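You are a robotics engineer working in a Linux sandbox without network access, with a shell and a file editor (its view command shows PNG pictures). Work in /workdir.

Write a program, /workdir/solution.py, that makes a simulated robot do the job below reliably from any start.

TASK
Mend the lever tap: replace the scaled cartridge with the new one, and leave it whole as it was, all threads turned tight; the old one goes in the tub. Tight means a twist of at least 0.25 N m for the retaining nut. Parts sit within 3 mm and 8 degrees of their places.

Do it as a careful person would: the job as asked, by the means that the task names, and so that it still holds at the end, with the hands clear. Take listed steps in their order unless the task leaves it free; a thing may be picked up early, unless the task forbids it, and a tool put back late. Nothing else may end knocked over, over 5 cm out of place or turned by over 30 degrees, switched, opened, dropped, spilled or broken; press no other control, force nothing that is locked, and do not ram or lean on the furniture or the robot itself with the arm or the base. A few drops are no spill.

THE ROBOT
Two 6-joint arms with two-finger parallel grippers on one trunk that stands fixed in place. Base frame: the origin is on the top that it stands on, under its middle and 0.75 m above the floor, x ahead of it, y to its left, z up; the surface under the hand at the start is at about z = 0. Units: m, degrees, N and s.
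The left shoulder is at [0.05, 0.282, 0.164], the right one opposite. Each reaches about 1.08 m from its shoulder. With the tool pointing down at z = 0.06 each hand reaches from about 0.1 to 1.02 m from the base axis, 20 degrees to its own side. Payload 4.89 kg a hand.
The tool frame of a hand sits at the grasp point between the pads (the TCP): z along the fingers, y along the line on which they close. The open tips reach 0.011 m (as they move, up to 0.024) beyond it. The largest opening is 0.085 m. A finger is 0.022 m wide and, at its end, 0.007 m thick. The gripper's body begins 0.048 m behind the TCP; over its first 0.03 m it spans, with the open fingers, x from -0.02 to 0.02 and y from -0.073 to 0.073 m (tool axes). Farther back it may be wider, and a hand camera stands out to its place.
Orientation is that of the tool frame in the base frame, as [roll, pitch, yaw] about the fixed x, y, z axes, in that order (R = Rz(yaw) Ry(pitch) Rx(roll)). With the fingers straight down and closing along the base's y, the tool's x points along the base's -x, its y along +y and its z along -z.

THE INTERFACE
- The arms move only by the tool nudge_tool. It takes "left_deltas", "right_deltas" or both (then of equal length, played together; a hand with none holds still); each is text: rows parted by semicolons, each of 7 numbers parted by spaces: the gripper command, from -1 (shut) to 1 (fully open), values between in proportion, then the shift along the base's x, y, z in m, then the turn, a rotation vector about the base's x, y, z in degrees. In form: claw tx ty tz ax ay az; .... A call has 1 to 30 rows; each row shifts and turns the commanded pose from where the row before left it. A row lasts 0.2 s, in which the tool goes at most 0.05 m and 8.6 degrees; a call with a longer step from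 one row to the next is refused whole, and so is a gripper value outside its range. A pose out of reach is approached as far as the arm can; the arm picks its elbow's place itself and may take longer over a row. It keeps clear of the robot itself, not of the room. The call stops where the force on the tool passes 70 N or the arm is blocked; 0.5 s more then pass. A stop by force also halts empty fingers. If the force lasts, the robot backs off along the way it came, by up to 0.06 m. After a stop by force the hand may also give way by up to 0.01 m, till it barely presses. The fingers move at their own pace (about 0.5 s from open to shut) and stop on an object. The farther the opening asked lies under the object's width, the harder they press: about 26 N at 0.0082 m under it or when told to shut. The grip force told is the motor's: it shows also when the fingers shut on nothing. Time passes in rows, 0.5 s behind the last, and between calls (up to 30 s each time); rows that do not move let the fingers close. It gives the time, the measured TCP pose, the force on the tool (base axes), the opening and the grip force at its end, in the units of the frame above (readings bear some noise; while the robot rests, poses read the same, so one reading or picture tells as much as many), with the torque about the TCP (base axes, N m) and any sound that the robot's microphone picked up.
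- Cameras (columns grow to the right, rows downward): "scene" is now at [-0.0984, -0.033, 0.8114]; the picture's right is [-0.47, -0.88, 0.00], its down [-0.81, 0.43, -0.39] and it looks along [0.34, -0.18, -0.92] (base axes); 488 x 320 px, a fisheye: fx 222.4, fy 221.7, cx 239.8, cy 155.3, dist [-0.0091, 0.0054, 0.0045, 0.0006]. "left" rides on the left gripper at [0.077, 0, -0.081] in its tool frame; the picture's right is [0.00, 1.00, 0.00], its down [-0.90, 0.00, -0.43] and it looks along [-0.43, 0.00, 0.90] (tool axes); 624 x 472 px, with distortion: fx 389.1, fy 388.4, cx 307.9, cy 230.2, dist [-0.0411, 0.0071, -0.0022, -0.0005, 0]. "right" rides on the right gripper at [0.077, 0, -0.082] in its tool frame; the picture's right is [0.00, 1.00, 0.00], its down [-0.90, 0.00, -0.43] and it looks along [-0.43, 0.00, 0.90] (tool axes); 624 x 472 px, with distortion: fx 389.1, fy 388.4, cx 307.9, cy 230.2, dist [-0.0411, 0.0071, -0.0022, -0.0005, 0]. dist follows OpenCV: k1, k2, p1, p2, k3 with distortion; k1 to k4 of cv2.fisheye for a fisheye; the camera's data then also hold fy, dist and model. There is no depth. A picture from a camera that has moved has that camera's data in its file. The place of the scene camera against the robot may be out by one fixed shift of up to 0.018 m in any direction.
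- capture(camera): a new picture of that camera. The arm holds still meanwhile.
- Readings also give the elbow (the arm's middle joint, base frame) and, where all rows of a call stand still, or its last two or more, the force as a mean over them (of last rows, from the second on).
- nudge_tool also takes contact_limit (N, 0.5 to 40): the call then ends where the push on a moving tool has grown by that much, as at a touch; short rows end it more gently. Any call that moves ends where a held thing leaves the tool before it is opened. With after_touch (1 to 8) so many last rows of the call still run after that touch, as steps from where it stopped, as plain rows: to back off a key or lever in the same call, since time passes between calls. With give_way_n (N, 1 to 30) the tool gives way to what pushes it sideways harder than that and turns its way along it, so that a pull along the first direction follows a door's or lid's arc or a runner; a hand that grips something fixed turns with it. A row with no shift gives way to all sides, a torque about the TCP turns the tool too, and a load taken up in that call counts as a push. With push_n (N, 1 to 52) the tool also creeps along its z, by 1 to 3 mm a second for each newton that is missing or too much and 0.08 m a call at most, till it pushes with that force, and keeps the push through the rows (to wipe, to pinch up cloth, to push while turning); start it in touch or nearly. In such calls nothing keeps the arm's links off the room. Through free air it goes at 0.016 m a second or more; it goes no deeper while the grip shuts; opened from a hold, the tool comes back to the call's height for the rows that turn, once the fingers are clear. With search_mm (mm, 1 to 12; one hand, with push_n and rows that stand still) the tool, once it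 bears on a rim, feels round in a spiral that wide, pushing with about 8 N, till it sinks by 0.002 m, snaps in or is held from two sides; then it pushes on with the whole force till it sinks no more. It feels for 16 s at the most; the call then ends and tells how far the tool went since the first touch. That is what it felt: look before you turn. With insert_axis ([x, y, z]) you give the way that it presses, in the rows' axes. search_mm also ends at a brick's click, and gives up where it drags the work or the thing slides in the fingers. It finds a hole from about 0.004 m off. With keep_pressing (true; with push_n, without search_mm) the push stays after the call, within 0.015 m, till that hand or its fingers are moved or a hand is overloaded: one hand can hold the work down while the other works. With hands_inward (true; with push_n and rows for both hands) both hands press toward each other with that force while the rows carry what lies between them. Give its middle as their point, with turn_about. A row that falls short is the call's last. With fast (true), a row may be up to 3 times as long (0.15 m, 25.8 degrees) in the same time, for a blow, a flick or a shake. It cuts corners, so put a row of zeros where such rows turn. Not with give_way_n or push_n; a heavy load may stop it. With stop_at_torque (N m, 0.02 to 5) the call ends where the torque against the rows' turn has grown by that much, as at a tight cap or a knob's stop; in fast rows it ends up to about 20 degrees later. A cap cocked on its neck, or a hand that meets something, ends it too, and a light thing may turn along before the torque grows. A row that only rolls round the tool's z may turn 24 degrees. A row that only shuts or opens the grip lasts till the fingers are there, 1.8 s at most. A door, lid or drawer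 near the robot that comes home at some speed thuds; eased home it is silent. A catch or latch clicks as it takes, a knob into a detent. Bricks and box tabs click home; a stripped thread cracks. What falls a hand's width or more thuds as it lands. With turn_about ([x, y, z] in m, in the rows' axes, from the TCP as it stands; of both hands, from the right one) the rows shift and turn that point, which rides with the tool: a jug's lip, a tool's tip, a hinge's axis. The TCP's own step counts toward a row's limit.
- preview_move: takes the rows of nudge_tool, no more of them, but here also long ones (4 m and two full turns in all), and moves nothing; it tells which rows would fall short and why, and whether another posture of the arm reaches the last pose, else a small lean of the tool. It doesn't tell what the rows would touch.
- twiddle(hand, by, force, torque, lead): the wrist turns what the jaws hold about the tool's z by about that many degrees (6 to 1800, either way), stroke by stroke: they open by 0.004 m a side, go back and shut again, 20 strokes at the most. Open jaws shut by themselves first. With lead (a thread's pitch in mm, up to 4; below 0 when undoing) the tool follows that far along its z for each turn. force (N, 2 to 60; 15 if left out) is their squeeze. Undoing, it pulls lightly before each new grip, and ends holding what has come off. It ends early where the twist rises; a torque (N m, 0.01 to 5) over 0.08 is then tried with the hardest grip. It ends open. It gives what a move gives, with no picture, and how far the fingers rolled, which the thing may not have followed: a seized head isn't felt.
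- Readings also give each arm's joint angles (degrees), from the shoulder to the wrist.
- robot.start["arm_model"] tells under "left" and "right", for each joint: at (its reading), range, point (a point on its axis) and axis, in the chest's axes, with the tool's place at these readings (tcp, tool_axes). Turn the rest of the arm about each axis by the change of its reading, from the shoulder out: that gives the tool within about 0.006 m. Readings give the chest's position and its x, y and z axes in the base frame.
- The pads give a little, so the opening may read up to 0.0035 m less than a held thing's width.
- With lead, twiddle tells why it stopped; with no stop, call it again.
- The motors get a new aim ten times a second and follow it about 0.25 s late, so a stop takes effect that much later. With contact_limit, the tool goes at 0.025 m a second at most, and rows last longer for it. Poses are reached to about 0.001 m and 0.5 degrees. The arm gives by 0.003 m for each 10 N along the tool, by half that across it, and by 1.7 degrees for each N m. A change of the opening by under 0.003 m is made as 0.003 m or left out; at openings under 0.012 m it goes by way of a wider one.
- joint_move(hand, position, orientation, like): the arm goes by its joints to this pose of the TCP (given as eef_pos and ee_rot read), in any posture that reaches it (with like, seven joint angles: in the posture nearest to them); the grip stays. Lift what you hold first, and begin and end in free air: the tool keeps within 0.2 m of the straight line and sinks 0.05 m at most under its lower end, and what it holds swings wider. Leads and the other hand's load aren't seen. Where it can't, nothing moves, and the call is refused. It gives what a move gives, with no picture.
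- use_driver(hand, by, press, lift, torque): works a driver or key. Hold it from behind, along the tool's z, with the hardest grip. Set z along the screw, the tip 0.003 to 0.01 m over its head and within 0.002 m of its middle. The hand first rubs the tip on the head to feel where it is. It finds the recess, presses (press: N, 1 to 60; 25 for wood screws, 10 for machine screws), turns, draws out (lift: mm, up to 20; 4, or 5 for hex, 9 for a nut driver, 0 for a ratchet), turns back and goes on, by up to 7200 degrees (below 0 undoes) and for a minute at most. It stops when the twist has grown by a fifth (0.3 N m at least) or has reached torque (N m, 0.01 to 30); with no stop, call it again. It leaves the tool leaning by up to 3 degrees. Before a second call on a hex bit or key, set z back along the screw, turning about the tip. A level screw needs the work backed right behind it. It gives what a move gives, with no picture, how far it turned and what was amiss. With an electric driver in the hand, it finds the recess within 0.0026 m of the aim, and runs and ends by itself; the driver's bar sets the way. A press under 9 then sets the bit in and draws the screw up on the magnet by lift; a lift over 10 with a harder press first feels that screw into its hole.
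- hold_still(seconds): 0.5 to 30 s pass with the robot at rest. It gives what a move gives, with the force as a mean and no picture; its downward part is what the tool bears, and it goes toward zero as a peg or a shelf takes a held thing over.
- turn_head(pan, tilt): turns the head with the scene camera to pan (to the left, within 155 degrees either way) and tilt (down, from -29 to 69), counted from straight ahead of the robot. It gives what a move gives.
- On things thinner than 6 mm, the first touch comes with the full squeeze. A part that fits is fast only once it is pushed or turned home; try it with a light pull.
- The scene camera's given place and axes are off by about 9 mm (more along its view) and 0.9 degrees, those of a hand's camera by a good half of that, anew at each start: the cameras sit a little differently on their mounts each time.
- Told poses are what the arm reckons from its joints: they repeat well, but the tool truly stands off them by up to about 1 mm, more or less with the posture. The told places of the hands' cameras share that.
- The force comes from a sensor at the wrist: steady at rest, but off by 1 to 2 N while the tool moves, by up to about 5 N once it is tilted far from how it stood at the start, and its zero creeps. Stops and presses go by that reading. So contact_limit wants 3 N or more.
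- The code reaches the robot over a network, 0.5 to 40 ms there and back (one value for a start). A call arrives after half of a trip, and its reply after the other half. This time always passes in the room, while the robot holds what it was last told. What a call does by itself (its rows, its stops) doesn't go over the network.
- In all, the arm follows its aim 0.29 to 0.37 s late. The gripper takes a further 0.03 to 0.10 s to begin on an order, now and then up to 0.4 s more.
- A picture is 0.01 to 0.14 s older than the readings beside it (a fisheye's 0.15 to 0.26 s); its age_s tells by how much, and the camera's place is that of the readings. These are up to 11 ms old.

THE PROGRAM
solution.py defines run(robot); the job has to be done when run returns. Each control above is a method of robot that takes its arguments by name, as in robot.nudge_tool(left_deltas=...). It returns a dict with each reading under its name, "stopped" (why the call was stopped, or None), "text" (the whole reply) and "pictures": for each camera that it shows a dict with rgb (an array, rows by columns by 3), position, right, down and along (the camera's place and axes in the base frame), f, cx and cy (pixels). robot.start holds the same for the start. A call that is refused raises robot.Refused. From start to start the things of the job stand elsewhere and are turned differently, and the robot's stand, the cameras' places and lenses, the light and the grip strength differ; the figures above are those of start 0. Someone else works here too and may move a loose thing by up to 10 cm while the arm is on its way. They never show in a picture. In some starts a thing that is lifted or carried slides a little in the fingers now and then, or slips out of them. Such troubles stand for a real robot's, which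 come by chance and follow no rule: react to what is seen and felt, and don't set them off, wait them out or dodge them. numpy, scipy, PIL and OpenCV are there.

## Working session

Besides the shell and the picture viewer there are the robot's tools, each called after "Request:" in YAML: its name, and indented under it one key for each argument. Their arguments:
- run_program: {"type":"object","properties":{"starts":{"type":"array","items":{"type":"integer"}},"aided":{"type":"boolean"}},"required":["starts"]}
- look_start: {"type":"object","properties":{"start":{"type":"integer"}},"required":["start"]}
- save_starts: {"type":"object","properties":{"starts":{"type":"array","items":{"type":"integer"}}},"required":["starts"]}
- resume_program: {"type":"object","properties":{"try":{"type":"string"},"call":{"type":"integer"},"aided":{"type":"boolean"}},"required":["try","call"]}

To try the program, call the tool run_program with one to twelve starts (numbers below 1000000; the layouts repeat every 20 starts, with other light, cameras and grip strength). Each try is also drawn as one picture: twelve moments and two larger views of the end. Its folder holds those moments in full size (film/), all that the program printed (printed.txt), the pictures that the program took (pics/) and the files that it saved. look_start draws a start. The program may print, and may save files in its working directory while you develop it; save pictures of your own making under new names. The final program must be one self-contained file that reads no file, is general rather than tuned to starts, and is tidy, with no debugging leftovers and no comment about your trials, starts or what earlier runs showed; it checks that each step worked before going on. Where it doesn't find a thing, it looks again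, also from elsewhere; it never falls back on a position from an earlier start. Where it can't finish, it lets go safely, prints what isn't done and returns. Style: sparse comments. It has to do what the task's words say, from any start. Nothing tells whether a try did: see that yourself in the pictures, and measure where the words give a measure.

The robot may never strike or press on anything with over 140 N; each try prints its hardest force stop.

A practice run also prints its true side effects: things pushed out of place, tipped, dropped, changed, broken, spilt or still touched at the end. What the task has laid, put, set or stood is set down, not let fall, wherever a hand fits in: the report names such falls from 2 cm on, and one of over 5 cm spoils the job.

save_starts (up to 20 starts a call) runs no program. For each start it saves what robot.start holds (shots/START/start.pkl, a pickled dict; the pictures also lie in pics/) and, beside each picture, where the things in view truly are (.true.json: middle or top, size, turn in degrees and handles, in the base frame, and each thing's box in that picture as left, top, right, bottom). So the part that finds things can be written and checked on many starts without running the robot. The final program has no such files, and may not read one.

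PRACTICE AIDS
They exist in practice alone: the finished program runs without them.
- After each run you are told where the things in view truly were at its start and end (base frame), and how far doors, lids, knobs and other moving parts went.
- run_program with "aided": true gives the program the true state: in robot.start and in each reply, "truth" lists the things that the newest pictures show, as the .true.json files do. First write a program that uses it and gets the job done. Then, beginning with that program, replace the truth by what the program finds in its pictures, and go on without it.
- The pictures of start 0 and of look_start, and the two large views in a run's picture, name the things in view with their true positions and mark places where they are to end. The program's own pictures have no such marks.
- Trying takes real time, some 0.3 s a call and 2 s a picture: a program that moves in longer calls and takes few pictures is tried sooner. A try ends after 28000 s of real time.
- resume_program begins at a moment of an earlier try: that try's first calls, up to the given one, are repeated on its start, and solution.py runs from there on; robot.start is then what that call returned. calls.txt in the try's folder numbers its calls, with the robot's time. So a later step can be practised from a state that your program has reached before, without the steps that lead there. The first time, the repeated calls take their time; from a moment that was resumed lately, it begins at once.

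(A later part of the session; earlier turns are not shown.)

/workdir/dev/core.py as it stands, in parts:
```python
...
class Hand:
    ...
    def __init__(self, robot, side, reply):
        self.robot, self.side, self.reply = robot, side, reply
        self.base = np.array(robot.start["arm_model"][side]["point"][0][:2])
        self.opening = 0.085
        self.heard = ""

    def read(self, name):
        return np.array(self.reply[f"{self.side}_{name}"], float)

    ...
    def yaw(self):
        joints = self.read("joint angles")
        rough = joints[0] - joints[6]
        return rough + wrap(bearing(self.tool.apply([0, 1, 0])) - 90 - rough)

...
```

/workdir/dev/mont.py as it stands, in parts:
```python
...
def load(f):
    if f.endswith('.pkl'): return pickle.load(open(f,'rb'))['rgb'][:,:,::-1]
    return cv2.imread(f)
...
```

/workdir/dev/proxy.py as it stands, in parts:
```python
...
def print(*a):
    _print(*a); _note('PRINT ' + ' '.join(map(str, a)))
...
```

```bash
        return self.hand.elbow_y(pos) > self.mat[1] - ELBOW_ROOM

    def travel(self, pos, yaw, lean=0.0):
        """Takes the hand there over whatever is in the way; it ends higher if it has to."""
        start, goal = self.hand.pose, np.r_[pos, yaw, lean]
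        change = goal - start
        path = np.linspace(start, goal, 2 + int(max(np.linalg.norm(change[:2]) / 0.004, abs(change[3]) / 3)))
        path[1:-1, 2] = 0
        path[:, 2] = np.maximum(path[:, 2], self.clear_height(path))
        if not self.has_elbow_room(path[-1, :3]):
            raise Trouble("there is no room for the elbow")
        if np.abs(path[:, :3] - start[:3])[[0, -1]].max() < 0.003 and path[:, 2].max() < start[2] + 0.003 and abs(change[4]) < 1:
            self.hand.roll(change[3])
        else:
            self.hand.follow(path[upper_hull(path[:, 2])][int(path[0, 2] < start[2] + 0.001):])

    def grasp_yaw(self, part, foot):
        """The yaw nearest to the part's heading at which the fingers fit round it."""
        heading = self.headings.get(part, 0) if part in (LEVER, NEW) else self.tap[2]
        if foot[2] > 0.04:
            return self.hand.nearest_yaw(foot, heading)
        turns = (0, 180) if part is LEVER else sorted(range(-170, 181, 10), key=abs)
        poses = np.array([[*foot, self.hand.nearest_yaw(foot, heading + turn)] for turn in turns])
        if part is LEVER:
            poses = poses[np.abs(wrap(2 * (poses[:, 3] - heading))) < 20]
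        for room, opening in ((0.008, part.opening), (0.001, part.width + 0.008)):
            free = self.lowest(poses, self.hand.outline(opening), room, part) < foot[2] + part.hold + 0.001
            if free.any():
                return poses[free.argmax(), 3]
        return None

    def resting_place(self, part):
        """A free spot on the mat, as near as may be to the part's own."""
        wanted = self.tap[:2] + turned(part.rest, self.mat[2])
        spots = wanted + lattice((0.25, 0.45), 0.005)
        spots = spots[distance_to(MAT, self.mat, spots) < -part.radius]
        spots = spots[np.argsort(np.linalg.norm(spots - wanted, axis=1))]
        poses = np.c_[spots, np.tile([MAT_TOP + part.hold, self.mat[2] - self.load_turn * (part is LEVER)], (len(spots), 1))]
        discs = np.vstack([self.hand.outline(part.opening), self.footprint(part, part.hold)])
        free = self.lowest(poses, discs, 0.01) < poses[:, 2] + 0.001
        for pose in poses[free]:
            if self.has_elbow_room(pose[:3] + [0, 0, HOVER]):
                return pose[:2], self.hand.nearest_yaw(pose, pose[3])
        raise Trouble(f"there is no room for the {part.name}")

    # Looking

    def look(self):
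        picture = self.robot.capture(camera="right")["pictures"]["right"]
        return View(picture, self.hand.pos, self.hand.tool, self.mount)

    def overview(self, turn=0, lean=-15):
        self.hand.spread(0.085)
        self.travel([*self.mat[:2], 0.33], self.hand.nearest_yaw(self.mat, self.mat[2] + turn), lean)
        return self.look()

    def place_tap(self, pose):
        self.tap = pose
        for part in filter(self.on_tap, self.feet):
            self.feet[part] = np.r_[pose[:2], self.feet[part][2]]

    def survey(self):
        """Finds the tap and the tub anew."""
        view = self.overview()
        pose, fit = fit_outline([view], PLATE, self.tap, (0.012, 0.012, 15))
        if fit < 0.38:
            pose, fit = fit_outline([view], PLATE, self.tap, (0.11, 0.11, 15))
        if fit >= 0.38:
            moved = np.linalg.norm(pose[:2] - self.tap[:2]) > 0.003
            self.place_tap(pose if moved else np.r_[self.tap[:2], pose[2]])
        tub = find_tub(view)
        self.tub = self.tub if tub is None else tub
        return view

    def sight_on_tap(self, part, height):
        """Looks for a part on the tap from two sides, and corrects the tap's pose by what shows."""
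        self.hand.spread(part.opening)
        hover, views = np.r_[self.tap[:2], height + part.hold + HOVER], []
        for turn in (80, 0):
            self.travel(hover, self.hand.nearest_yaw(hover, self.tap[2] + turn))
            views.append(self.look())
        foot, fit = match(views, part, np.r_[self.tap[:2], part.seat + 0.013], (0.006, 0.006, 0.016))
        if fit < part.clear or not has_skin(views[1], part, foot[None])[0]:
            return False
        if part is LEVER:
            dot = find_dot(views[1], foot[2] + DOT_HEIGHT)
            if dot is None:
                return False
            self.headings[part] = dot[1]
        self.feet[part] = foot
        shift = (foot[:2] - self.tap[:2]) * (foot[2] < part.seat + 0.004)
        pose = self.tap + np.r_[shift * (1 if np.linalg.norm(shift) > 0.0015 else 0.4), 0]
        plate, fit = fit_outline(views, PLATE, pose, (0.002, 0.002, 24))
        self.place_tap(np.r_[pose[:2], plate[2]] if fit > 0.2 else pose)
        if part is NEW:
            self.headings[part] = lug_heading(views[1], foot)[0]
        return True

    def sight_aside(self, part, xy):
        """Looks for a part that stands about here, from where it can be taken."""
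        self.hand.spread(part.opening)
        for _ in range(3):
            foot = np.r_[xy, self.ground(xy)]
            yaw = self.grasp_yaw(part, foot)
            self.travel(foot + [0, 0, part.hold + HOVER], self.mat[2] if yaw is None else yaw)
            view = self.look()
            foot, fit = match([view], part, foot, (0.016, 0.016, 0))
            if self.ground(foot) != self.ground(xy):
                foot, fit = match([view], part, np.r_[foot[:2], self.ground(foot)], (0.016, 0.016, 0))
            if fit < part.clear or not has_skin(view, part, foot[None])[0]:
                return False
            settled = np.linalg.norm(foot[:2] - xy) < 0.006
            if part is LEVER:
                dot = find_dot(view, foot[2] + DOT_HEIGHT)
                if dot is None:
                    return False
                self.headings[part] = dot[1]
            if part is NEW:
                self.headings[part], face_on = lug_heading(view, foot)
                settled = settled and face_on
            self.feet[part], xy = foot, foot[:2]
            if settled:
                break
        return True

    def scan(self, view, part):
        """The likeliest places of an upright part in a picture from afar."""
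        if part is LEVER:
            dot = find_dot(view, MAT_TOP + DOT_HEIGHT)
            return [] if dot is None else [dot[0][:2]]
        spots = self.mat[:2] + lattice((0.25, 0.42), 0.002)
        feet = np.c_[spots, self.ground(spots)]
        feet = feet[in_chunks(lambda chunk: has_skin(view, part, chunk), feet)]
        feet = feet[np.linalg.norm(feet[:, :2] - self.tap[:2], axis=1) > 0.03]
        fits = in_chunks(lambda chunk: rim_fit([view], part, chunk, 20), feet) if len(feet) else np.zeros(1)
        found = []
        while fits.max() > 0.7 * part.clear and len(found) < 2:
            found.append(feet[fits.argmax(), :2])
            fits[np.linalg.norm(feet[:, :2] - found[-1], axis=1) < 0.02] = 0
        return found

    def locate(self, part):
        """Sights a part where it was left, or else searches for it."""
        if self.on_tap(part):
            if self.sight_on_tap(part, self.feet[part][2]):
                return
        elif part in self.feet and self.sight_aside(part, self.feet[part][:2]):
            return
        self.feet.pop(part, None)
        for turn, lean in ((0, -15), (180, -15), (90, 5), (-90, 5)):
            view = self.survey() if turn == 0 else self.overview(turn, lean)
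            for xy in self.scan(view, part):
                if self.has_elbow_room(np.r_[xy, part.hold + HOVER]) and self.sight_aside(part, xy):
                    return
            if turn == 0 and self.sight_on_tap(part, part.seat + 0.02):
                return
        raise Trouble(f"the {part.name} is not to be found upright")

    def measure_load(self):
        """Where the held part's foot is from the TCP, at yaw 0; the part has to hang true."""
        part, hand = self.load, self.hand
        view = self.look()
        foot, fit = match([view], part, hand.pos - [0, 0, part.hold + 0.009], (0.002, 0.002, 0.013))
        drop = hand.pos[2] - foot[2]
        if not hand.holds(part) or fit < 0.85 * part.clear or drop > part.hold + 0.006:
            raise Trouble(f"the {part.name} has slid in the fingers")
        if abs(drop - part.hold) < 0.003 and not self.taken_from_tap:
            drop = part.hold
            foot, _ = match([view], part, hand.pos - [0, 0, drop], (0.003, 0.003, 0))
        if part is LEVER:
            dot = find_dot(view, foot[2] + DOT_HEIGHT)
            self.load_turn = self.load_turn if dot is None else wrap(dot[1] - hand.yaw)
        if part is NEW:
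            heading, face_on = lug_heading(view, foot)
            self.load_turn = wrap(heading - hand.yaw) if face_on else self.load_turn
        return np.array([turned(foot - hand.pos, -hand.yaw)[0], 0, -drop])

    # Handling

    def set_out(self):
        """Swings the left arm out of the way, finds the kit and calibrates the right camera on it."""
        left, hand = self.other, self.hand
        left.rise(max(0.47 - left.pos[2], 0), 0.04)
        first = -left.read("joint angles")[0]
        pans = np.linspace(first, 130, 2 + int((130 - first) / 6))
        left.follow([[*(left.base + turned((0.38, -WRIST_ASIDE), pan)), 0.62, pan - first + left.yaw, 0] for pan in pans], 0.045)
        hand.reply = left.reply
        hand.rise(max(0.36 - hand.pos[2], 0), 0.04)
        view, (dot, heading) = self.find_tap()
        views, pixels = [view], [view.project(dot)]
        for turn, z in ((0, 0.26), (-150, 0.26), (-150, 0.175), (-50, 0.175), (50, 0.175), (140, 0.175), (140, 0.26)):
            goal = np.r_[dot[:2], z, hand.pan(dot) + turn, 0]
            if abs(hand.pose[4]) < 1:
                hand.roll(goal[3] - hand.yaw)
            hand.follow(goal)
            views.append(self.look())
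            found = find_dot(views[-1], dot[2])
            if found is None:
                views.pop()
            else:
                pixels.append(views[-1].project(found[0]))
        self.mount, dot, error = calibrate(views, pixels, dot)
        if len(views) < 5 or error > 1.5:
            raise Trouble("the hand's camera could not be calibrated")
        view.mounted(self.mount)
        plate, _ = fit_outline([view], PLATE, np.r_[dot[:2], heading], (0.002, 0.002, 15))
        self.tap = np.r_[dot[:2], plate[2]]
        self.mat, _ = fit_outline([view], MAT, self.tap + np.r_[turned((0.025, 0), plate[2]), 0], (0.04, 0.04, 3))
        self.feet = {part: np.r_[dot[:2], part.seat] for part in (LEVER, SHROUD, NUT, RING, OLD)}
        self.headings[LEVER] = heading
        for yaw in (0, 180, -90):
            self.tub = find_tub(view)
            if self.tub is not None:
                return
            hand.follow([*self.mat[:2], 0.33, hand.nearest_yaw(self.mat, yaw), -15])
            view = self.look()
        raise Trouble("the tub is not to be found")

    def find_tap(self):
        """A picture from above that shows the lever's dot, and that dot."""
        for pan in (0, 35, -35):
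            self.hand.reply = self.robot.turn_head(pan=pan, tilt=66)
            middle = find_mat(View(self.robot.capture(camera="scene")["pictures"]["scene"]))
            if middle is None:
                continue
            for shift in ((0, 0), (0.05, 0.08), (0.07, -0.05)):
                self.hand.follow([*(middle + shift), 0.33, 0, -15])
                view = self.look()
                found = find_dot(view, LEVER.seat + DOT_HEIGHT)
                if found is not None:
                    return view, found
        raise Trouble("the tap is not to be found")

    def stroke_ends(self):
        pan = self.hand.pan(self.tap)
        return pan - 150, pan + 150

    def regrip_nut(self, z, yaw):
        self.hand.spread(NUT.width + 0.012)
        self.hand.roll(yaw - self.hand.yaw)
        self.hand.follow([*self.tap[:2], z, yaw, 0])
        self.hand.close_on(NUT)

    def unscrew(self):
        """Turns the held nut anticlockwise, stroke by stroke, till it comes away."""
        hand, (first, last) = self.hand, self.stroke_ends()
        z = hand.pos[2]
        hand.roll(15, pace=1.5)
        for _ in range(8):
            angle = last - hand.yaw
            if hand.roll(angle, 0.001 + PITCH * angle / 360, stop_at_torque=0.6):
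                angle -= last - hand.yaw
            if not hand.rise(0.004, 0.001, contact_limit=4):
                return
            z = min(z + PITCH * angle / 360, THREAD_START + NUT.hold)
            self.regrip_nut(z, first)
        raise Trouble("the nut does not come off")

    def screw_down(self):
        """Turns the held nut clockwise: briskly along the thread, then by feel till it is tight."""
        hand, (last, first) = self.hand, self.stroke_ends()
        brisk, total, wary, firm = THREAD_TURN - 220, 0.0, 0, 0
        while total < 3 * THREAD_TURN:
            if hand.yaw < last + 3:
                self.regrip_nut(NUT.seat + NUT.hold + 0.002, first)
            before = hand.yaw
            if total < brisk - 30:
                angle = min(before - last, brisk - total)
                if hand.roll(-angle, -0.001 - PITCH * angle / 360, stop_at_torque=0.5):
                    brisk, wary = 0, 3
            elif wary:
                hand.roll(-3)
                twist = hand.twist()
                firm += (twist > 0.3) + (twist > 0.45)
                if firm >= 4:
                    return
                wary = 3 if twist > 0.15 else wary - 1
            else:
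                angle = min(before - last, 30)
                if hand.roll(-angle, -PITCH * angle / 360, 5, stop_at_torque=0.2) or hand.read("ft_torque")[2] > 0.2:
                    wary = 3
            total += max(before - hand.yaw, 1)
        raise Trouble("the nut does not come tight")

    def fetch(self, part):
        """Finds a part, frees it if it is on the tap, and lifts it clear."""
        hand = self.hand
        self.locate(part)
        foot, self.taken_from_tap = self.feet[part], self.on_tap(part)
        screwed = part is NUT and self.taken_from_tap
        yaw = self.stroke_ends()[0] if screwed else self.grasp_yaw(part, foot)
        if yaw is None:
            raise Trouble(f"the fingers do not fit round the {part.name}")
        if self.taken_from_tap and abs(foot[2] - part.seat) < 0.0025:
            foot = np.r_[foot[:2], part.seat - 0.003 * (part is RING)]
        self.travel(foot + [0, 0, part.hold + HOVER], yaw)
        hand.spread(part.width + 0.008 if not self.taken_from_tap else part.opening)
        hand.follow([*foot[:2], hand.pos[2], yaw, 0])
        hand.feel_down(foot[2] + part.hold, 0.005)
        if hand.pos[2] > foot[2] + part.hold + 0.003:
            raise Trouble(f"the fingers met something on the way to the {part.name}")
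        hand.close_on(part)
        if screwed:
            self.unscrew()
        del self.feet[part]
        self.load, self.load_turn = part, wrap(self.headings.get(part, 0) - hand.yaw)
        if self.taken_from_tap and part in (LEVER, SHROUD):
            hand.rise(0.006, 0.0007)
        hand.rise(self.clear_height(hand.pose)[0] - hand.pos[2], 0.012)
        self.check_load()

    def check_load(self):
        if not self.hand.holds(self.load):
            raise Trouble(f"the {self.load.name} has left the fingers")

    def release(self, z):
        """Lets go of the held part, whose foot is at this height."""
        part, hand = self.load, self.hand
        self.feet[part], self.headings[part] = np.r_[hand.pos[:2], z], wrap(hand.yaw + self.load_turn)
        self.load = None
        hand.spread(part.width + 0.012)
        hand.rise(HOVER)

    def put_down(self, xy, yaw):
        part, ground = self.load, float(self.ground(xy))
        self.travel([*xy, 0], yaw)
        self.check_load()
        if not self.hand.feel_down(ground + part.hold - 0.008):
            raise Trouble(f"the {part.name} found nothing to stand on")
        self.release(ground)

    def insert(self):
        """Lowers the held part onto the tap, feeling for the way in."""
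        part, hand = self.load, self.hand
        z, slack = (THREAD_START, 0.0045) if part is NUT else (part.seat, 0.003 if part is RING else 0.004)

        def yaw():
            if part is NUT:
                return self.stroke_ends()[1]
            return hand.nearest_yaw(self.tap, self.tap[2] - self.load_turn * (part in (LEVER, NEW)))

        if not self.taken_from_tap:
            self.measure_load()
        self.travel([*self.tap[:2], 0], yaw())
        offset = self.measure_load()
        hand.follow([*(self.tap[:2] - turned(offset[:2], yaw())), hand.pos[2], yaw(), 0])
        for feel in (False, False, True, False, True, False):
            if feel:
                hand.stay(2, push_n=6, search_mm=4)
            elif not hand.feel_down(z - offset[2] - 0.006):
                raise Trouble(f"the {part.name} did not meet the tap")
            self.check_load()
            if hand.pos[2] + offset[2] < z + slack:
                return
        raise Trouble(f"the {part.name} does not go on")

    def press_home(self, part):
        """Pushes a snap fit home from above with the fingertips."""
        hand = self.hand
        hand.spread(0.024 if part is SHROUD else 0.012)
        hand.follow([*self.tap[:2], part.seat + part.height + 0.034, hand.yaw, 0])
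        for force in (32, 45):
            hand.stay(6, push_n=force)
            if "snap" in hand.heard.split("pop")[-1]:
                break
        hand.rise(HOVER)

    def free_hand(self):
        """After trouble: stands what is still held on the mat, and lifts the hand."""
        part, hand = self.load, self.hand
        if part and hand.holds(part):
            hand.rise(max(self.clear_height(hand.pose)[0] - hand.pos[2], 0), 0.005, contact_limit=12)
            self.put_down(*self.resting_place(part))
        else:
            self.load = None
            hand.spread(min(max(float(hand.read("finger_gap")), hand.opening) + 0.012, 0.085))
            hand.rise(0.03)

    # The steps of the job

    def take_off(self, part):
        self.fetch(part)
        self.put_down(*self.resting_place(part))
        self.locate(part)
        if self.on_tap(part):
            raise Trouble(f"the {part.name} is still on the tap")

    def scrap(self, part):
        self.survey()
        self.fetch(part)
        towards = turned(self.tap[:2] + [0.1, 0] - self.tub[:2], -self.tub[2])
        spot = self.tub[:2] + turned(np.sign(towards) * (0.008, 0.022), self.tub[2])
        self.put_down(spot, self.hand.nearest_yaw(spot, self.tub[2]))
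        self.locate(part)
        if distance_to(TUB, self.tub, self.feet[part]) > -0.015:
            raise Trouble(f"the {part.name} is not in the tub")

    def put_on(self, part):
        self.fetch(part)
        self.hand.heard = ""
        self.insert()
        if part is NUT:
            self.feet[part], self.load = np.r_[self.tap[:2], THREAD_START], None
            self.screw_down()
            self.load = part
        self.release(part.seat)
        if part in (SHROUD, LEVER):
            self.press_home(part)
        self.locate(part)
        askew = part is LEVER and abs(wrap(self.headings[part] - self.tap[2])) > 5
        if abs(self.feet[part][2] - part.seat) > 0.0028 or askew:
            raise Trouble(f"the {part.name} does not sit in its place")

    def attempt(self, step, part):
        for tries_left in reversed(range(TRIES)):
            try:
                return step(part)
            except (Trouble, self.robot.Refused) as trouble:
                if not tries_left:
                    raise
                print(f"Trying again: {trouble}")
                self.recover()

    def recover(self):
        for _ in range(3):
            try:
                self.free_hand()
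                return self.survey()
            except (Trouble, self.robot.Refused) as trouble:
                print(f"While letting go: {trouble}")


def run(robot):
    job = Job(robot)
    steps = [("find the new cartridge", job.locate, NEW)]
    steps += [(f"take off the {part.name}", job.take_off, part) for part in (LEVER, SHROUD, NUT, RING)]
    steps += [("put the scaled cartridge in the tub", job.scrap, OLD)]
    steps += [(f"fit the {part.name}", job.put_on, part) for part in (NEW, RING, NUT, SHROUD, LEVER)]
    ready = False
    try:
        job.set_out()
        ready = True
        while steps:
            job.attempt(*steps[0][1:])
            steps.pop(0)
    except (Trouble, robot.Refused) as trouble:
        print(f"Stopped: {trouble}. Not done: {', '.join(step[0] for step in steps)}.")
    else:
        print("The tap is mended and the scaled cartridge is in the tub.")
    if ready:
        job.recover()
EOF
cat > dev/proxy.py <<'EOF'


import json as _json, pickle as _pickle, sys as _sys, time as _time
_run = run
_T0 = _time.time()
def _note(s):
    with open('log.txt', 'a') as o: o.write(s + '\n')
_print = print
def print(*a):
    _print(*a); _note('PRINT ' + ' '.join(map(str, a)))
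_SHORT = {'tap lever': 'lev', 'shroud': 'shr', 'retaining nut': 'nut', 'thrust ring': 'ring', 'new cartridge': 'new', 'scaled cartridge': 'old', 'lever tap': 'tap', 'tub': 'tub'}
class _Proxy:
    def __init__(self, robot):
        self._r, self.start, self.Refused, self._n, self._calls, self._job = robot, robot.start, robot.Refused, 0, 0, None
    def __getattr__(self, name):
        def call(**kw):
            f = _sys._getframe(1); stack = []; part = ''
            while f and f.f_code.co_name != 'run':
                stack.append(f.f_code.co_name)
                if isinstance(f.f_locals.get('self'), Job): self._job = f.f_locals['self']
                if isinstance(f.f_locals.get('part'), Part): part = f.f_locals['part'].name.split()[0][:3] + f.f_locals['part'].name.split()[-1][:3]
                f = f.f_back
            where = '<'.join(s for s in stack if s not in ('play', 'attempt', '<listcomp>', 'look'))
            try: r = getattr(self._r, name)(**kw)
            except self.Refused as e:
                _note(f'REFUSED {where} {e}'); raise
            self._calls += 1
            if name == 'capture':
                self._n += 1
                p = r['pictures'][kw['camera']]; t = r.get('truth') or []
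                t = t['things'] if isinstance(t, dict) else t
                j = self._job
                meta = dict({k: v for k, v in p.items() if k != 'rgb'}, tcp=j.hand.pos, rot=j.hand.tool.as_matrix(), truth=t, mount=j.mount, where=where, part=part,
                            png=cv2.imencode('.png', np.asarray(p['rgb']))[1].tobytes())
                _pickle.dump(meta, open(f'{self._n:03d}_{where.split("<")[0]}_{part}.pkl', 'wb'))
                tr = ' '.join(f"{_SHORT[k['name']]}({k['centre'][0]*1000:.0f} {k['centre'][1]*1000:.0f} f{k['foot_top_z'][0]*1000:.0f} y{k['yaw']+90:.0f}" + (f" T{k['tilt']}" if k['tilt'] else '') + ')' for k in t if k['name'] in _SHORT)
                _note(f'  #{self._n} {where} {part} tap={np.round(j.tap * [1000, 1000, 1], 1) if j.tap is not None else None} {tr}')
                return r
            s = 'left' if 'left_deltas' in kw else 'right'
            extra = [l[:200] for l in r['text'].split('\n') if not l.startswith(('left_', 'right_', 'chest', 'head', 't:', 'left joints', 'right joints', 'truth', 'stops so far', 'stopped in row'))]
            g = lambda v, k=1, d=1: ' '.join(f'{x*k:.{d}f}' for x in v)
            q = r[s + '_joint angles']
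            _note(f"{self._calls} {s[0]} t={r['t']} {where} {part} p={g(r[s+'_eef_pos'],1000)} y={q[0]-q[6]:.1f} F={g(r[s+'_wrist_force'])} Tz={r[s+'_ft_torque'][2]:.2f} g={r[s+'_finger_gap']*1000:.1f} ey={r[s+'_elbow'][1]*1000:.0f} {('STOP ' + r['stopped'][:40]) if r['stopped'] else ''} {extra or ''}")
            return r
        return call
_match = match
def match(views, part, guess, reach):
    foot, fit = _match(views, part, guess, reach)
    _note(f'    match {part.name} {np.round(foot * 1000, 1)} fit {fit:.2f}')
    return foot, fit
def run(robot):
    _run(_Proxy(robot))
    _note(f'END w={_time.time()-_T0:.0f}')
EOF
cat > mk.sh <<'EOF'
#!/bin/bash
# mk.sh dev|final
cd /workdir
if [ "$1" = final ]; then cp dev/core.py solution.py; else cat dev/core.py dev/proxy.py > solution.py; fi
python -m py_compile solution.py
EOF
./mk.sh dev; wc dev/core.py
cat > dev/t10.py <<'EOF'
import sys,time; sys.path.insert(0,'dev')
from core import *
from data import *
np.set_printoptions(precision=2,suppress=True,linewidth=220)
def V(p,m): return View(p,p['tcp'],Rotation.from_matrix(p['rot']),m)
print(tool_axes(30,-15).as_matrix()-(Rotation.from_euler('z',30,degrees=True)*Rotation.from_euler('y',15,degrees=True)).as_matrix()@np.diag([-1,1,-1]))
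for f,p,m in pics('over'):
    v=V(p,m); T=things(p); tap=np.r_[T['shroud']['centre'][:2],0]; t0=time.time()
    d=find_dot(v,0.132); tub=find_tub(v); pl,q=fit_outline([v],PLATE,np.r_[d[0][:2],d[1]],(0.002,0.002,15)); mat,qm=fit_outline([v],MAT,tap+[0.025,0,0],(0.04,0.04,3))
    qt=fit_outline([v],TUB,tub,(0,0,0))[1]
    j=Job.__new__(Job); j.mat,j.tub,j.tap=mat,tub,pl
    c=j.scan(v,NEW); t1=time.time()-t0
    fal={pt.name[:8]:len(j.scan(v,pt)) for pt in (SHROUD,NUT,RING,OLD)}
    print(f[5:16],'dot',(d[0][:2]-tap[:2])*1000,'%.1f'%d[1],'tub',(tub-np.r_[T['tub']['centre'][:2],0])*[1000,1000,1],'%.2f'%qt,'plate',(pl-tap)*[1000,1000,1],'%.2f'%q,'mat',(mat-tap)*[1000,1000,1],'%.2f'%qm,[(x-foot(T['new cartridge'])[:2])*1000 for x in c],list(fal.values()),'%.1f'%t1)
import json
print([np.round(find_mat(View(pickle.load(open(f'shots/{s}/start.pkl','rb'))['pictures']['scene'])),3).tolist() for s in range(20)])
EOF
python dev/t10.py
```

```text
  966  5327 44741 dev/core.py
[[ 0.  0. -0.]
 [ 0.  0.  0.]
 [ 0.  0.  0.]]
013_start1/ dot [-0.73 -0.19] -0.4 tub [-1.64  0.04 -0.43] 0.77 plate [-1.15  0.13 -0.12] 0.57 mat [24.12 -0.26 -0.16] 0.80 [array([-1.64,  1.11])] [2, 0, 1, 1] 0.4
013_start3/ dot [-0.13  0.6 ] 0.2 tub [-0.11  1.69 -0.17] 0.78 plate [-0.52  1.11  0.23] 0.61 mat [24.96  1.66  0.01] 0.81 [array([-0.01,  2.13])] [1, 0, 2, 1] 0.4
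014_start17 dot [-0.84  0.66] -0.3 tub [-1.69  1.04 -0.32] 0.78 plate [-1.69  0.76  0.06] 0.65 mat [23.84  1.06 -0.03] 0.78 [array([-1.37,  1.72])] [1, 0, 2, 0] 0.5
014_start5/ dot [-0.27 -0.13] -0.2 tub [-1.21  0.64 -0.59] 0.74 plate [-0.69  0.13 -0.19] 0.55 mat [24.77 -0.38 -0.12] 0.74 [array([-1.44,  0.4 ])] [1, 0, 2, 0] 0.5
014_start7/ dot [-0.32 -0.2 ] 0.1 tub [-0.77  0.13 -0.27] 0.77 plate [-0.6  -0.03 -0.04] 0.60 mat [25.1   0.12 -0.09] 0.82 [array([-1.12,  0.84])] [0, 0, 1, 0] 0.4
014_start9/ dot [0.31 0.88] -0.1 tub [ 0.36  1.6  -0.24] 0.81 plate [0.02 1.16 0.09] 0.68 mat [25.37  1.59  0.2 ] 0.82 [array([0.48, 1.01])] [2, 0, 2, 1] 0.4
015_start11 dot [0.06 0.12] -0.1 tub [-0.18  0.66 -0.31] 0.79 plate [0.12 0.49 0.21] 0.65 mat [25.23  0.09 -0.1 ] 0.87 [array([-1.29,  1.37])] [2, 0, 2, 0] 0.5
015_start13 dot [-0.32 -0.16] 0.4 tub [-0.86  0.54 -0.29] 0.76 plate [-0.79  0.2   0.02] 0.59 mat [24.54  0.47  0.01] 0.84 [array([-0.16,  1.06])] [2, 0, 2, 0] 0.5
015_start15 dot [0.31 0.19] -0.1 tub [-0.54  1.08 -0.31] 0.78 plate [0.12 0.47 0.07] 0.63 mat [25.63  0.09 -0.12] 0.85 [array([0.54, 0.89])] [2, 0, 2, 0] 0.4
015_start17 dot [-0.54  0.58] -0.1 tub [-0.93  0.58 -0.27] 0.77 plate [-1.    0.86  0.09] 0.64 mat [24.72  1.34  0.  ] 0.77 [array([-0.48,  2.  ])] [0, 0, 0, 0] 0.4
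015_start25 dot [0.03 1.3 ] 0.2 tub [-0.06  2.05 -0.07] 0.78 plate [-0.08  1.97  0.1 ] 0.64 mat [25.17  2.53  0.07] 0.77 [array([-1.05,  1.32])] [1, 0, 0, 0] 0.5
015_start4/ dot [0.1  0.53] -0.5 tub [-0.4   1.41 -0.28] 0.77 plate [-0.01  0.97 -0.12] 0.56 mat [25.68  1.42 -0.09] 0.83 [array([0.65, 2.63])] [0, 0, 2, 0] 0.5
015_start6/ dot [-0.23  1.03] 0.2 tub [ 0.13  2.07 -0.1 ] 0.75 plate [-0.23  1.83  0.31] 0.51 mat [25.38  2.49  0.04] 0.82 [array([-1.12,  1.5 ])] [1, 0, 1, 0] 0.5
015_start8/ dot [ 0.98 -0.19] 0.2 tub [ 1.2   0.35 -0.21] 0.74 plate [ 1.09 -0.33  0.25] 0.55 mat [26.56 -0.3   0.05] 0.82 [array([-0.74,  0.45])] [0, 0, 2, 2] 0.5
[[0.268, 0.015], [0.279, 0.0], [0.291, 0.02], [0.241, 0.01], [0.301, 0.025], [0.273, 0.107], [0.248, 0.021], [0.254, 0.015], [0.295, 0.024], [0.272, 0.017], [0.261, 0.036], [0.281, -0.03], [0.271, -0.01], [0.301, 0.016], [0.281, 0.025], [0.287, 0.016], [0.241, 0.011], [0.218, 0.062], [0.3, 0.005], [0.248, 0.024]]
```

Request:
run_program:
  starts: [100,105,117,111]
  aided: true

```text
start 100: the program ran to its end; ended at 8 s after 2 calls; force stops 0; side effects: none; picture: runs/016_start100/film.png
truly, at the start (base frame, m): new cartridge middle [0.212, 0.178, 0.041], turned -21.0 degrees; shroud middle [0.26, 0.02, 0.094], turned -90.0 degrees; tap lever middle [0.229, 0.02, 0.124], turned -90.0 degrees; scrap tray top [0.22, -0.145, 0.009], turned -90.0 degrees; blue cold water paddle middle [0.45, 0.348, 0.2], turned to -0.0 degrees (shut 0.0, open 20.0); red hot water paddle middle [0.454, 0.451, 0.2], turned to -0.0 degrees (shut 0.0, open 20.0); water dispenser middle [0.59, 0.397, 0.193], turned -92.0 degrees; leaflet middle [0.567, -0.266, 0.133], turned -102.0 degrees; drip tray grille middle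 [0.482, 0.401, 0.028], turned -92.0 degrees; drip tray middle [0.482, 0.401, 0.019], turned -92.0 degrees; grey and yellow cloth middle [0.573, 0.123, 0.011], its own corners [[0.491, 0.19, 0.003], [0.442, 0.195, 0.003], [0.55, 0.228, 0.003], [0.482, 0.155, 0.008]], 32% lying open; lever tap middle [0.236, 0.02, 0.048], turned -90.0 degrees; lever tap kit board middle [0.285, 0.02, 0.003], turned -90.0 degrees
truly, at the end (base frame, m): new cartridge middle [0.212, 0.178, 0.041], turned -21.0 degrees; shroud middle [0.26, 0.02, 0.094], turned -90.0 degrees; tap lever middle [0.229, 0.02, 0.124], turned -90.0 degrees; scrap tray top [0.22, -0.145, 0.009], turned -90.0 degrees; leaflet middle [0.567, -0.266, 0.133], turned -102.0 degrees
truly, parts that move: blue cold water paddle turns from 0 (shut) to 20 (open) degrees: -0 at the start, -0 to -0 on the way, -0 at the end; red hot water paddle turns from 0 (shut) to 20 (open) degrees: -0 at the start, -0 to -0 on the way, -0 at the end
Stopped: the hand fell short of its aim. Not done: find the new cartridge, take off the lever, take off the shroud, take off the retaining nut, take off the thrust ring, put the scaled cartridge in the tub, fit the new cartridge, fit the thrust ring, fit the retaining nut, fit the shroud, fit the lever.

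start 105: the program ran to its end; ended at 7 s after 2 calls; force stops 0; side effects: none; picture: runs/016_start105/film.png
truly, at the start (base frame, m): new cartridge middle [0.17, 0.249, 0.041], turned -173.0 degrees; shroud middle [0.26, 0.12, 0.094], turned -90.0 degrees; tap lever middle [0.229, 0.12, 0.124], turned -90.0 degrees; scrap tray top [0.22, -0.045, 0.009], turned -90.0 degrees; blue cold water paddle middle [0.45, 0.448, 0.2], turned to -0.0 degrees (shut 0.0, open 20.0); bottle seat middle [0.613, 0.496, 0.353], turned -92.0 degrees; red hot water paddle middle [0.454, 0.551, 0.2], turned to -0.0 degrees (shut 0.0, open 20.0); water dispenser middle [0.59, 0.497, 0.193], turned -92.0 degrees; leaflet middle [0.559, -0.087, 0.133], turned -100.0 degrees; drip tray grille middle [0.482, 0.502, 0.028], turned -92.0 degrees; drip tray middle [0.482, 0.502, 0.019], turned -92.0 degrees; grey and yellow cloth middle [0.573, 0.223, 0.011], its own corners [[0.491, 0.29, 0.003], [0.442, 0.295, 0.003], [0.55, 0.328, 0.003], [0.482, 0.255, 0.008]], 32% lying open
truly, at the end (base frame, m): new cartridge middle [0.17, 0.249, 0.041], turned -173.0 degrees; shroud middle [0.26, 0.12, 0.094], turned -90.0 degrees; tap lever middle [0.229, 0.12, 0.124], turned -90.0 degrees; scrap tray top [0.22, -0.045, 0.009], turned -90.0 degrees; leaflet middle [0.559, -0.087, 0.133], turned -100.0 degrees
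truly, parts that move: blue cold water paddle turns from 0 (shut) to 20 (open) degrees: -0 at the start, -0 to -0 on the way, -0 at the end; red hot water paddle turns from 0 (shut) to 20 (open) degrees: -0 at the start, -0 to -0 on the way, -0 at the end
Stopped: the hand fell short of its aim. Not done: find the new cartridge, take off the lever, take off the shroud, take off the retaining nut, take off the thrust ring, put the scaled cartridge in the tub, fit the new cartridge, fit the thrust ring, fit the retaining nut, fit the shroud, fit the lever.

start 117: the program ran to its end; ended at 8 s after 2 calls; force stops 0; side effects: none; picture: runs/016_start117/film.png
truly, at the start (base frame, m): new cartridge middle [0.192, 0.248, 0.041], turned -42.0 degrees; shroud middle [0.21, 0.07, 0.094], turned -90.0 degrees; tap lever middle [0.18, 0.07, 0.124], turned -90.0 degrees; scrap tray top [0.17, -0.095, 0.009], turned -90.0 degrees; blue cold water paddle middle [0.4, 0.398, 0.2], turned to -0.0 degrees (shut 0.0, open 20.0); bottle seat middle [0.563, 0.446, 0.353], turned -92.0 degrees; red hot water paddle middle [0.404, 0.501, 0.2], turned to -0.0 degrees (shut 0.0, open 20.0); water dispenser middle [0.54, 0.447, 0.193], turned -92.0 degrees; leaflet middle [0.539, -0.169, 0.133], turned -93.0 degrees; drip tray grille middle [0.432, 0.451, 0.028], turned -92.0 degrees; lever tap middle [0.186, 0.07, 0.048], turned -90.0 degrees; lever tap kit board middle [0.235, 0.07, 0.003], turned -90.0 degrees; drip tray middle [0.432, 0.451, 0.019], turned -92.0 degrees; grey and yellow cloth middle [0.523, 0.173, 0.011], its own corners [[0.441, 0.24, 0.003], [0.392, 0.245, 0.003], [0.5, 0.278, 0.003], [0.432, 0.205, 0.008]], 32% lying open;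 tub middle [0.17, -0.095, 0.02], turned -90.0 degrees
truly, at the end (base frame, m): new cartridge middle [0.192, 0.248, 0.041], turned -42.0 degrees; shroud middle [0.21, 0.07, 0.094], turned -90.0 degrees; tap lever middle [0.18, 0.07, 0.124], turned -90.0 degrees; scrap tray top [0.17, -0.095, 0.009], turned -90.0 degrees; leaflet middle [0.539, -0.169, 0.133], turned -93.0 degrees; lever tap middle [0.186, 0.07, 0.048], turned -90.0 degrees; lever tap kit board middle [0.235, 0.07, 0.003], turned -90.0 degrees; grey and yellow cloth middle [0.523, 0.173, 0.011], its own corners [[0.441, 0.24, 0.003], [0.392, 0.245, 0.003], [0.5, 0.278, 0.003], [0.432, 0.205, 0.008]], 32% lying open; blue cold water paddle middle [0.4, 0.398, 0.2], turned to -0.0 degrees (shut 0.0, open 20.0); tub middle [0.17, -0.095, 0.02], turned -90.0 degrees
truly, parts that move: blue cold water paddle turns from 0 (shut) to 20 (open) degrees: -0 at the start, -0 to -0 on the way, -0 at the end; red hot water paddle turns from 0 (shut) to 20 (open) degrees: -0 at the start, -0 to -0 on the way, -0 at the end
Stopped: the hand fell short of its aim. Not done: find the new cartridge, take off the lever, take off the shroud, take off the retaining nut, take off the thrust ring, put the scaled cartridge in the tub, fit the new cartridge, fit the thrust ring, fit the retaining nut, fit the shroud, fit the lever.

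start 111: the program ran to its end; ended at 9 s after 3 calls; force stops 0; side effects: none; picture: runs/016_start111/film.png
truly, at the start (base frame, m): new cartridge middle [0.258, 0.123, 0.041], turned -17.0 degrees; shroud middle [0.26, -0.03, 0.094], turned -90.0 degrees; tap lever middle [0.229, -0.03, 0.124], turned -90.0 degrees; scrap tray top [0.22, -0.195, 0.009], turned -90.0 degrees; dry dropping middle [0.503, 0.247, 0.386], turned -90.0 degrees; bottle seat middle [0.613, 0.346, 0.353], turned -92.0 degrees; blue cold water paddle middle [0.45, 0.298, 0.2], turned to -0.0 degrees (shut 0.0, open 20.0); leaflet middle [0.597, -0.286, 0.133], turned -86.0 degrees; water dispenser middle [0.59, 0.347, 0.193], turned -92.0 degrees; red hot water paddle middle [0.454, 0.401, 0.2], turned to -0.0 degrees (shut 0.0, open 20.0); grey and yellow cloth middle [0.573, 0.073, 0.011], its own corners [[0.491, 0.14, 0.003], [0.442, 0.145, 0.003], [0.55, 0.178, 0.003], [0.482, 0.105, 0.008]], 32% lying open
truly, at the end (base frame, m): new cartridge middle [0.258, 0.123, 0.041], turned -17.0 degrees; shroud middle [0.26, -0.03, 0.094], turned -90.0 degrees; tap lever middle [0.229, -0.03, 0.124], turned -90.0 degrees; scrap tray top [0.22, -0.195, 0.009], turned -90.0 degrees; leaflet middle [0.597, -0.286, 0.133], turned -86.0 degrees
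truly, parts that move: blue cold water paddle turns from 0 (shut) to 20 (open) degrees: -0 at the start, -0 to -0 on the way, -0 at the end; red hot water paddle turns from 0 (shut) to 20 (open) degrees: -0 at the start, -0 to -0 on the way, -0 at the end
Stopped: the hand fell short of its aim. Not done: find the new cartridge, take off the lever, take off the shroud, take off the retaining nut, take off the thrust ring, put the scaled cartridge in the tub, fit the new cartridge, fit the thrust ring, fit the retaining nut, fit the shroud, fit the lever.
```

```bash
cd /workdir && cat runs/016_start100/log.txt runs/016_start105/log.txt | cut -c1-200; python - <<'EOF'
import pickle
st=pickle.load(open('/workdir/shots/5/start.pkl','rb'))
m=st['arm_model']['left']; print(m['at'],m['axis'],m['point'][0],m['range'])
EOF
```

```text
1 l t=1.5 rise<set_out  p=407.9 242.6 470.6 y=0.0 F=-0.3 -0.3 -0.6 Tz=-0.01 g=85.1 ey=425  
2 l t=7.5 follow<set_out  p=-81.9 796.2 619.7 y=-137.3 F=0.2 -0.7 0.2 Tz=0.00 g=85.1 ey=423  
PRINT Stopped: the hand fell short of its aim. Not done: find the new cartridge, take off the lever, take off the shroud, take off the retaining nut, take off the thrust ring, put the scaled cartridge
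END w=10
1 l t=1.3 rise<set_out  p=392.3 400.5 469.9 y=0.0 F=-0.3 0.3 -0.3 Tz=-0.01 g=85.2 ey=359  
2 l t=6.6 follow<set_out  p=-81.5 797.3 620.3 y=-109.6 F=0.2 -0.1 0.0 Tz=0.03 g=85.2 ey=425  
PRINT Stopped: the hand fell short of its aim. Not done: find the new cartridge, take off the lever, take off the shroud, take off the retaining nut, take off the thrust ring, put the scaled cartridge
END w=9
[-34.06, -7.43, 0.0, 86.18, 78.75, 90.03, -34.16] [[0.0, 0.0, -1.0], [-0.56, 0.8285, 0.0], [0.0, 0.0, 0.0], [-0.56, 0.8285, 0.0], [0.56, -0.8285, 0.0], [0.8285, 0.56, 0.0], [0.0003, -0.0005, 1.0]] [0.06, 0.42, 0.0] [[-170.0, 170.0], [-95.0, 112.0], [0.0, 0.0], [2.0, 164.0], [-66.0, 273.0], [-170.0, 170.0], [-175.0, 175.0]]
```

```bash
cd /workdir && python - <<'EOF'
s=open('dev/core.py').read()
s=s.replace('''        self.base = np.array(robot.start["arm_model"][side]["point"][0][:2])
''','''        model = robot.start["arm_model"][side]
        self.base, self.sense = np.array(model["point"][0][:2]), model["axis"][0][2]
''')
s=s.replace("rough = joints[0] - joints[6]","rough = self.sense * (joints[0] - joints[6])")
s=s.replace('first = -left.read("joint angles")[0]','first = left.sense * left.read("joint angles")[0]')
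s=s.replace("0.62, pan - first + left.yaw, 0]","0.62, pan, 0]")
open('dev/core.py','w').write(s)
EOF
./mk.sh dev
```

```text
(no output)
```

Request:
run_program:
  starts: [100,117]
  aided: true

```text
start 100: the program ran to its end; ended at 593 s after 416 calls; force stops 0; side effects: none; picture: runs/017_start100/film.png
truly, at the start (base frame, m): new cartridge middle [0.212, 0.178, 0.041], turned -21.0 degrees; shroud middle [0.26, 0.02, 0.094], turned -90.0 degrees; tap lever middle [0.229, 0.02, 0.124], turned -90.0 degrees; scrap tray top [0.22, -0.145, 0.009], turned -90.0 degrees; blue cold water paddle middle [0.45, 0.348, 0.2], turned to -0.0 degrees (shut 0.0, open 20.0); red hot water paddle middle [0.454, 0.451, 0.2], turned to -0.0 degrees (shut 0.0, open 20.0); water dispenser middle [0.59, 0.397, 0.193], turned -92.0 degrees; leaflet middle [0.567, -0.266, 0.133], turned -102.0 degrees; drip tray grille middle [0.482, 0.401, 0.028], turned -92.0 degrees; drip tray middle [0.482, 0.401, 0.019], turned -92.0 degrees; grey and yellow cloth middle [0.573, 0.123, 0.011], its own corners [[0.491, 0.19, 0.003], [0.442, 0.195, 0.003], [0.55, 0.228, 0.003], [0.482, 0.155, 0.008]], 32% lying open; lever tap middle [0.236, 0.02, 0.048], turned -90.0 degrees; lever tap kit board middle [0.285, 0.02, 0.003], turned -90.0 degrees
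truly, at the end (base frame, m): shroud middle [0.26, 0.02, 0.094], turned -90.0 degrees; tap lever middle [0.23, 0.02, 0.124], turned -90.0 degrees; scaled cartridge middle [0.224, -0.125, 0.045], turned -90.0 degrees; scrap tray top [0.22, -0.145, 0.009], turned -90.0 degrees; lever tap middle [0.236, 0.02, 0.048], turned -90.0 degrees; lever tap kit board middle [0.285, 0.02, 0.003], turned -90.0 degrees; tub middle [0.22, -0.145, 0.02], turned -90.0 degrees; blue cold water paddle middle [0.45, 0.348, 0.2], turned to -0.0 degrees (shut 0.0, open 20.0); grey and yellow cloth middle [0.573, 0.123, 0.011], its own corners [[0.491, 0.19, 0.003], [0.442, 0.195, 0.003], [0.55, 0.228, 0.003], [0.482, 0.155, 0.008]], 32% lying open
truly, parts that move: blue cold water paddle turns from 0 (shut) to 20 (open) degrees: -0 at the start, -0 to -0 on the way, -0 at the end; red hot water paddle turns from 0 (shut) to 20 (open) degrees: -0 at the start, -0 to -0 on the way, -0 at the end
Trying again: stopped in row 3 (right hand): the held thing left the tool; the commanded pose is now the measured one
Trying again: stopped in row 3 (right hand): the held thing left the tool; the commanded pose is now the measured one
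Trying again: stopped in row 3 (right hand): the held thing left the tool; the commanded pose is now the measured one
The tap is mended and the scaled cartridge is in the tub.

start 117: the program ran to its end; ended at 621 s after 434 calls; force stops 0; side effects: none; picture: runs/017_start117/film.png
truly, at the start (base frame, m): new cartridge middle [0.192, 0.248, 0.041], turned -42.0 degrees; shroud middle [0.21, 0.07, 0.094], turned -90.0 degrees; tap lever middle [0.18, 0.07, 0.124], turned -90.0 degrees; scrap tray top [0.17, -0.095, 0.009], turned -90.0 degrees; blue cold water paddle middle [0.4, 0.398, 0.2], turned to -0.0 degrees (shut 0.0, open 20.0); bottle seat middle [0.563, 0.446, 0.353], turned -92.0 degrees; red hot water paddle middle [0.404, 0.501, 0.2], turned to -0.0 degrees (shut 0.0, open 20.0); water dispenser middle [0.54, 0.447, 0.193], turned -92.0 degrees; leaflet middle [0.539, -0.169, 0.133], turned -93.0 degrees; drip tray grille middle [0.432, 0.451, 0.028], turned -92.0 degrees; lever tap middle [0.186, 0.07, 0.048], turned -90.0 degrees; lever tap kit board middle [0.235, 0.07, 0.003], turned -90.0 degrees; drip tray middle [0.432, 0.451, 0.019], turned -92.0 degrees; grey and yellow cloth middle [0.523, 0.173, 0.011], its own corners [[0.441, 0.24, 0.003], [0.392, 0.245, 0.003], [0.5, 0.278, 0.003], [0.432, 0.205, 0.008]], 32% lying open; tub middle [0.17, -0.095, 0.02], turned -90.0 degrees
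truly, at the end (base frame, m): shroud middle [0.211, 0.07, 0.094], turned -89.0 degrees; tap lever middle [0.18, 0.07, 0.124], turned -91.0 degrees; scaled cartridge middle [0.177, -0.074, 0.045], turned -90.0 degrees; scrap tray top [0.17, -0.095, 0.009], turned -90.0 degrees; lever tap middle [0.186, 0.07, 0.048], turned -90.0 degrees; lever tap kit board middle [0.235, 0.07, 0.003], turned -90.0 degrees; tub middle [0.17, -0.095, 0.02], turned -90.0 degrees; blue cold water paddle middle [0.4, 0.398, 0.2], turned to -0.0 degrees (shut 0.0, open 20.0); grey and yellow cloth middle [0.523, 0.173, 0.011], its own corners [[0.441, 0.24, 0.003], [0.392, 0.245, 0.003], [0.5, 0.278, 0.003], [0.432, 0.205, 0.008]], 32% lying open
truly, parts that move: blue cold water paddle turns from 0 (shut) to 20 (open) degrees: -0 at the start, -0 to -0 on the way, -0 at the end; red hot water paddle turns from 0 (shut) to 20 (open) degrees: -0 at the start, -0 to -0 on the way, -0 at the end
Trying again: stopped in row 3 (right hand): the held thing left the tool; the commanded pose is now the measured one
Trying again: stopped in row 3 (right hand): the held thing left the tool; the commanded pose is now the measured one
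Trying again: stopped in row 2 (right hand): the held thing left the tool; the commanded pose is now the measured one
The tap is mended and the scaled cartridge is in the tub.
```

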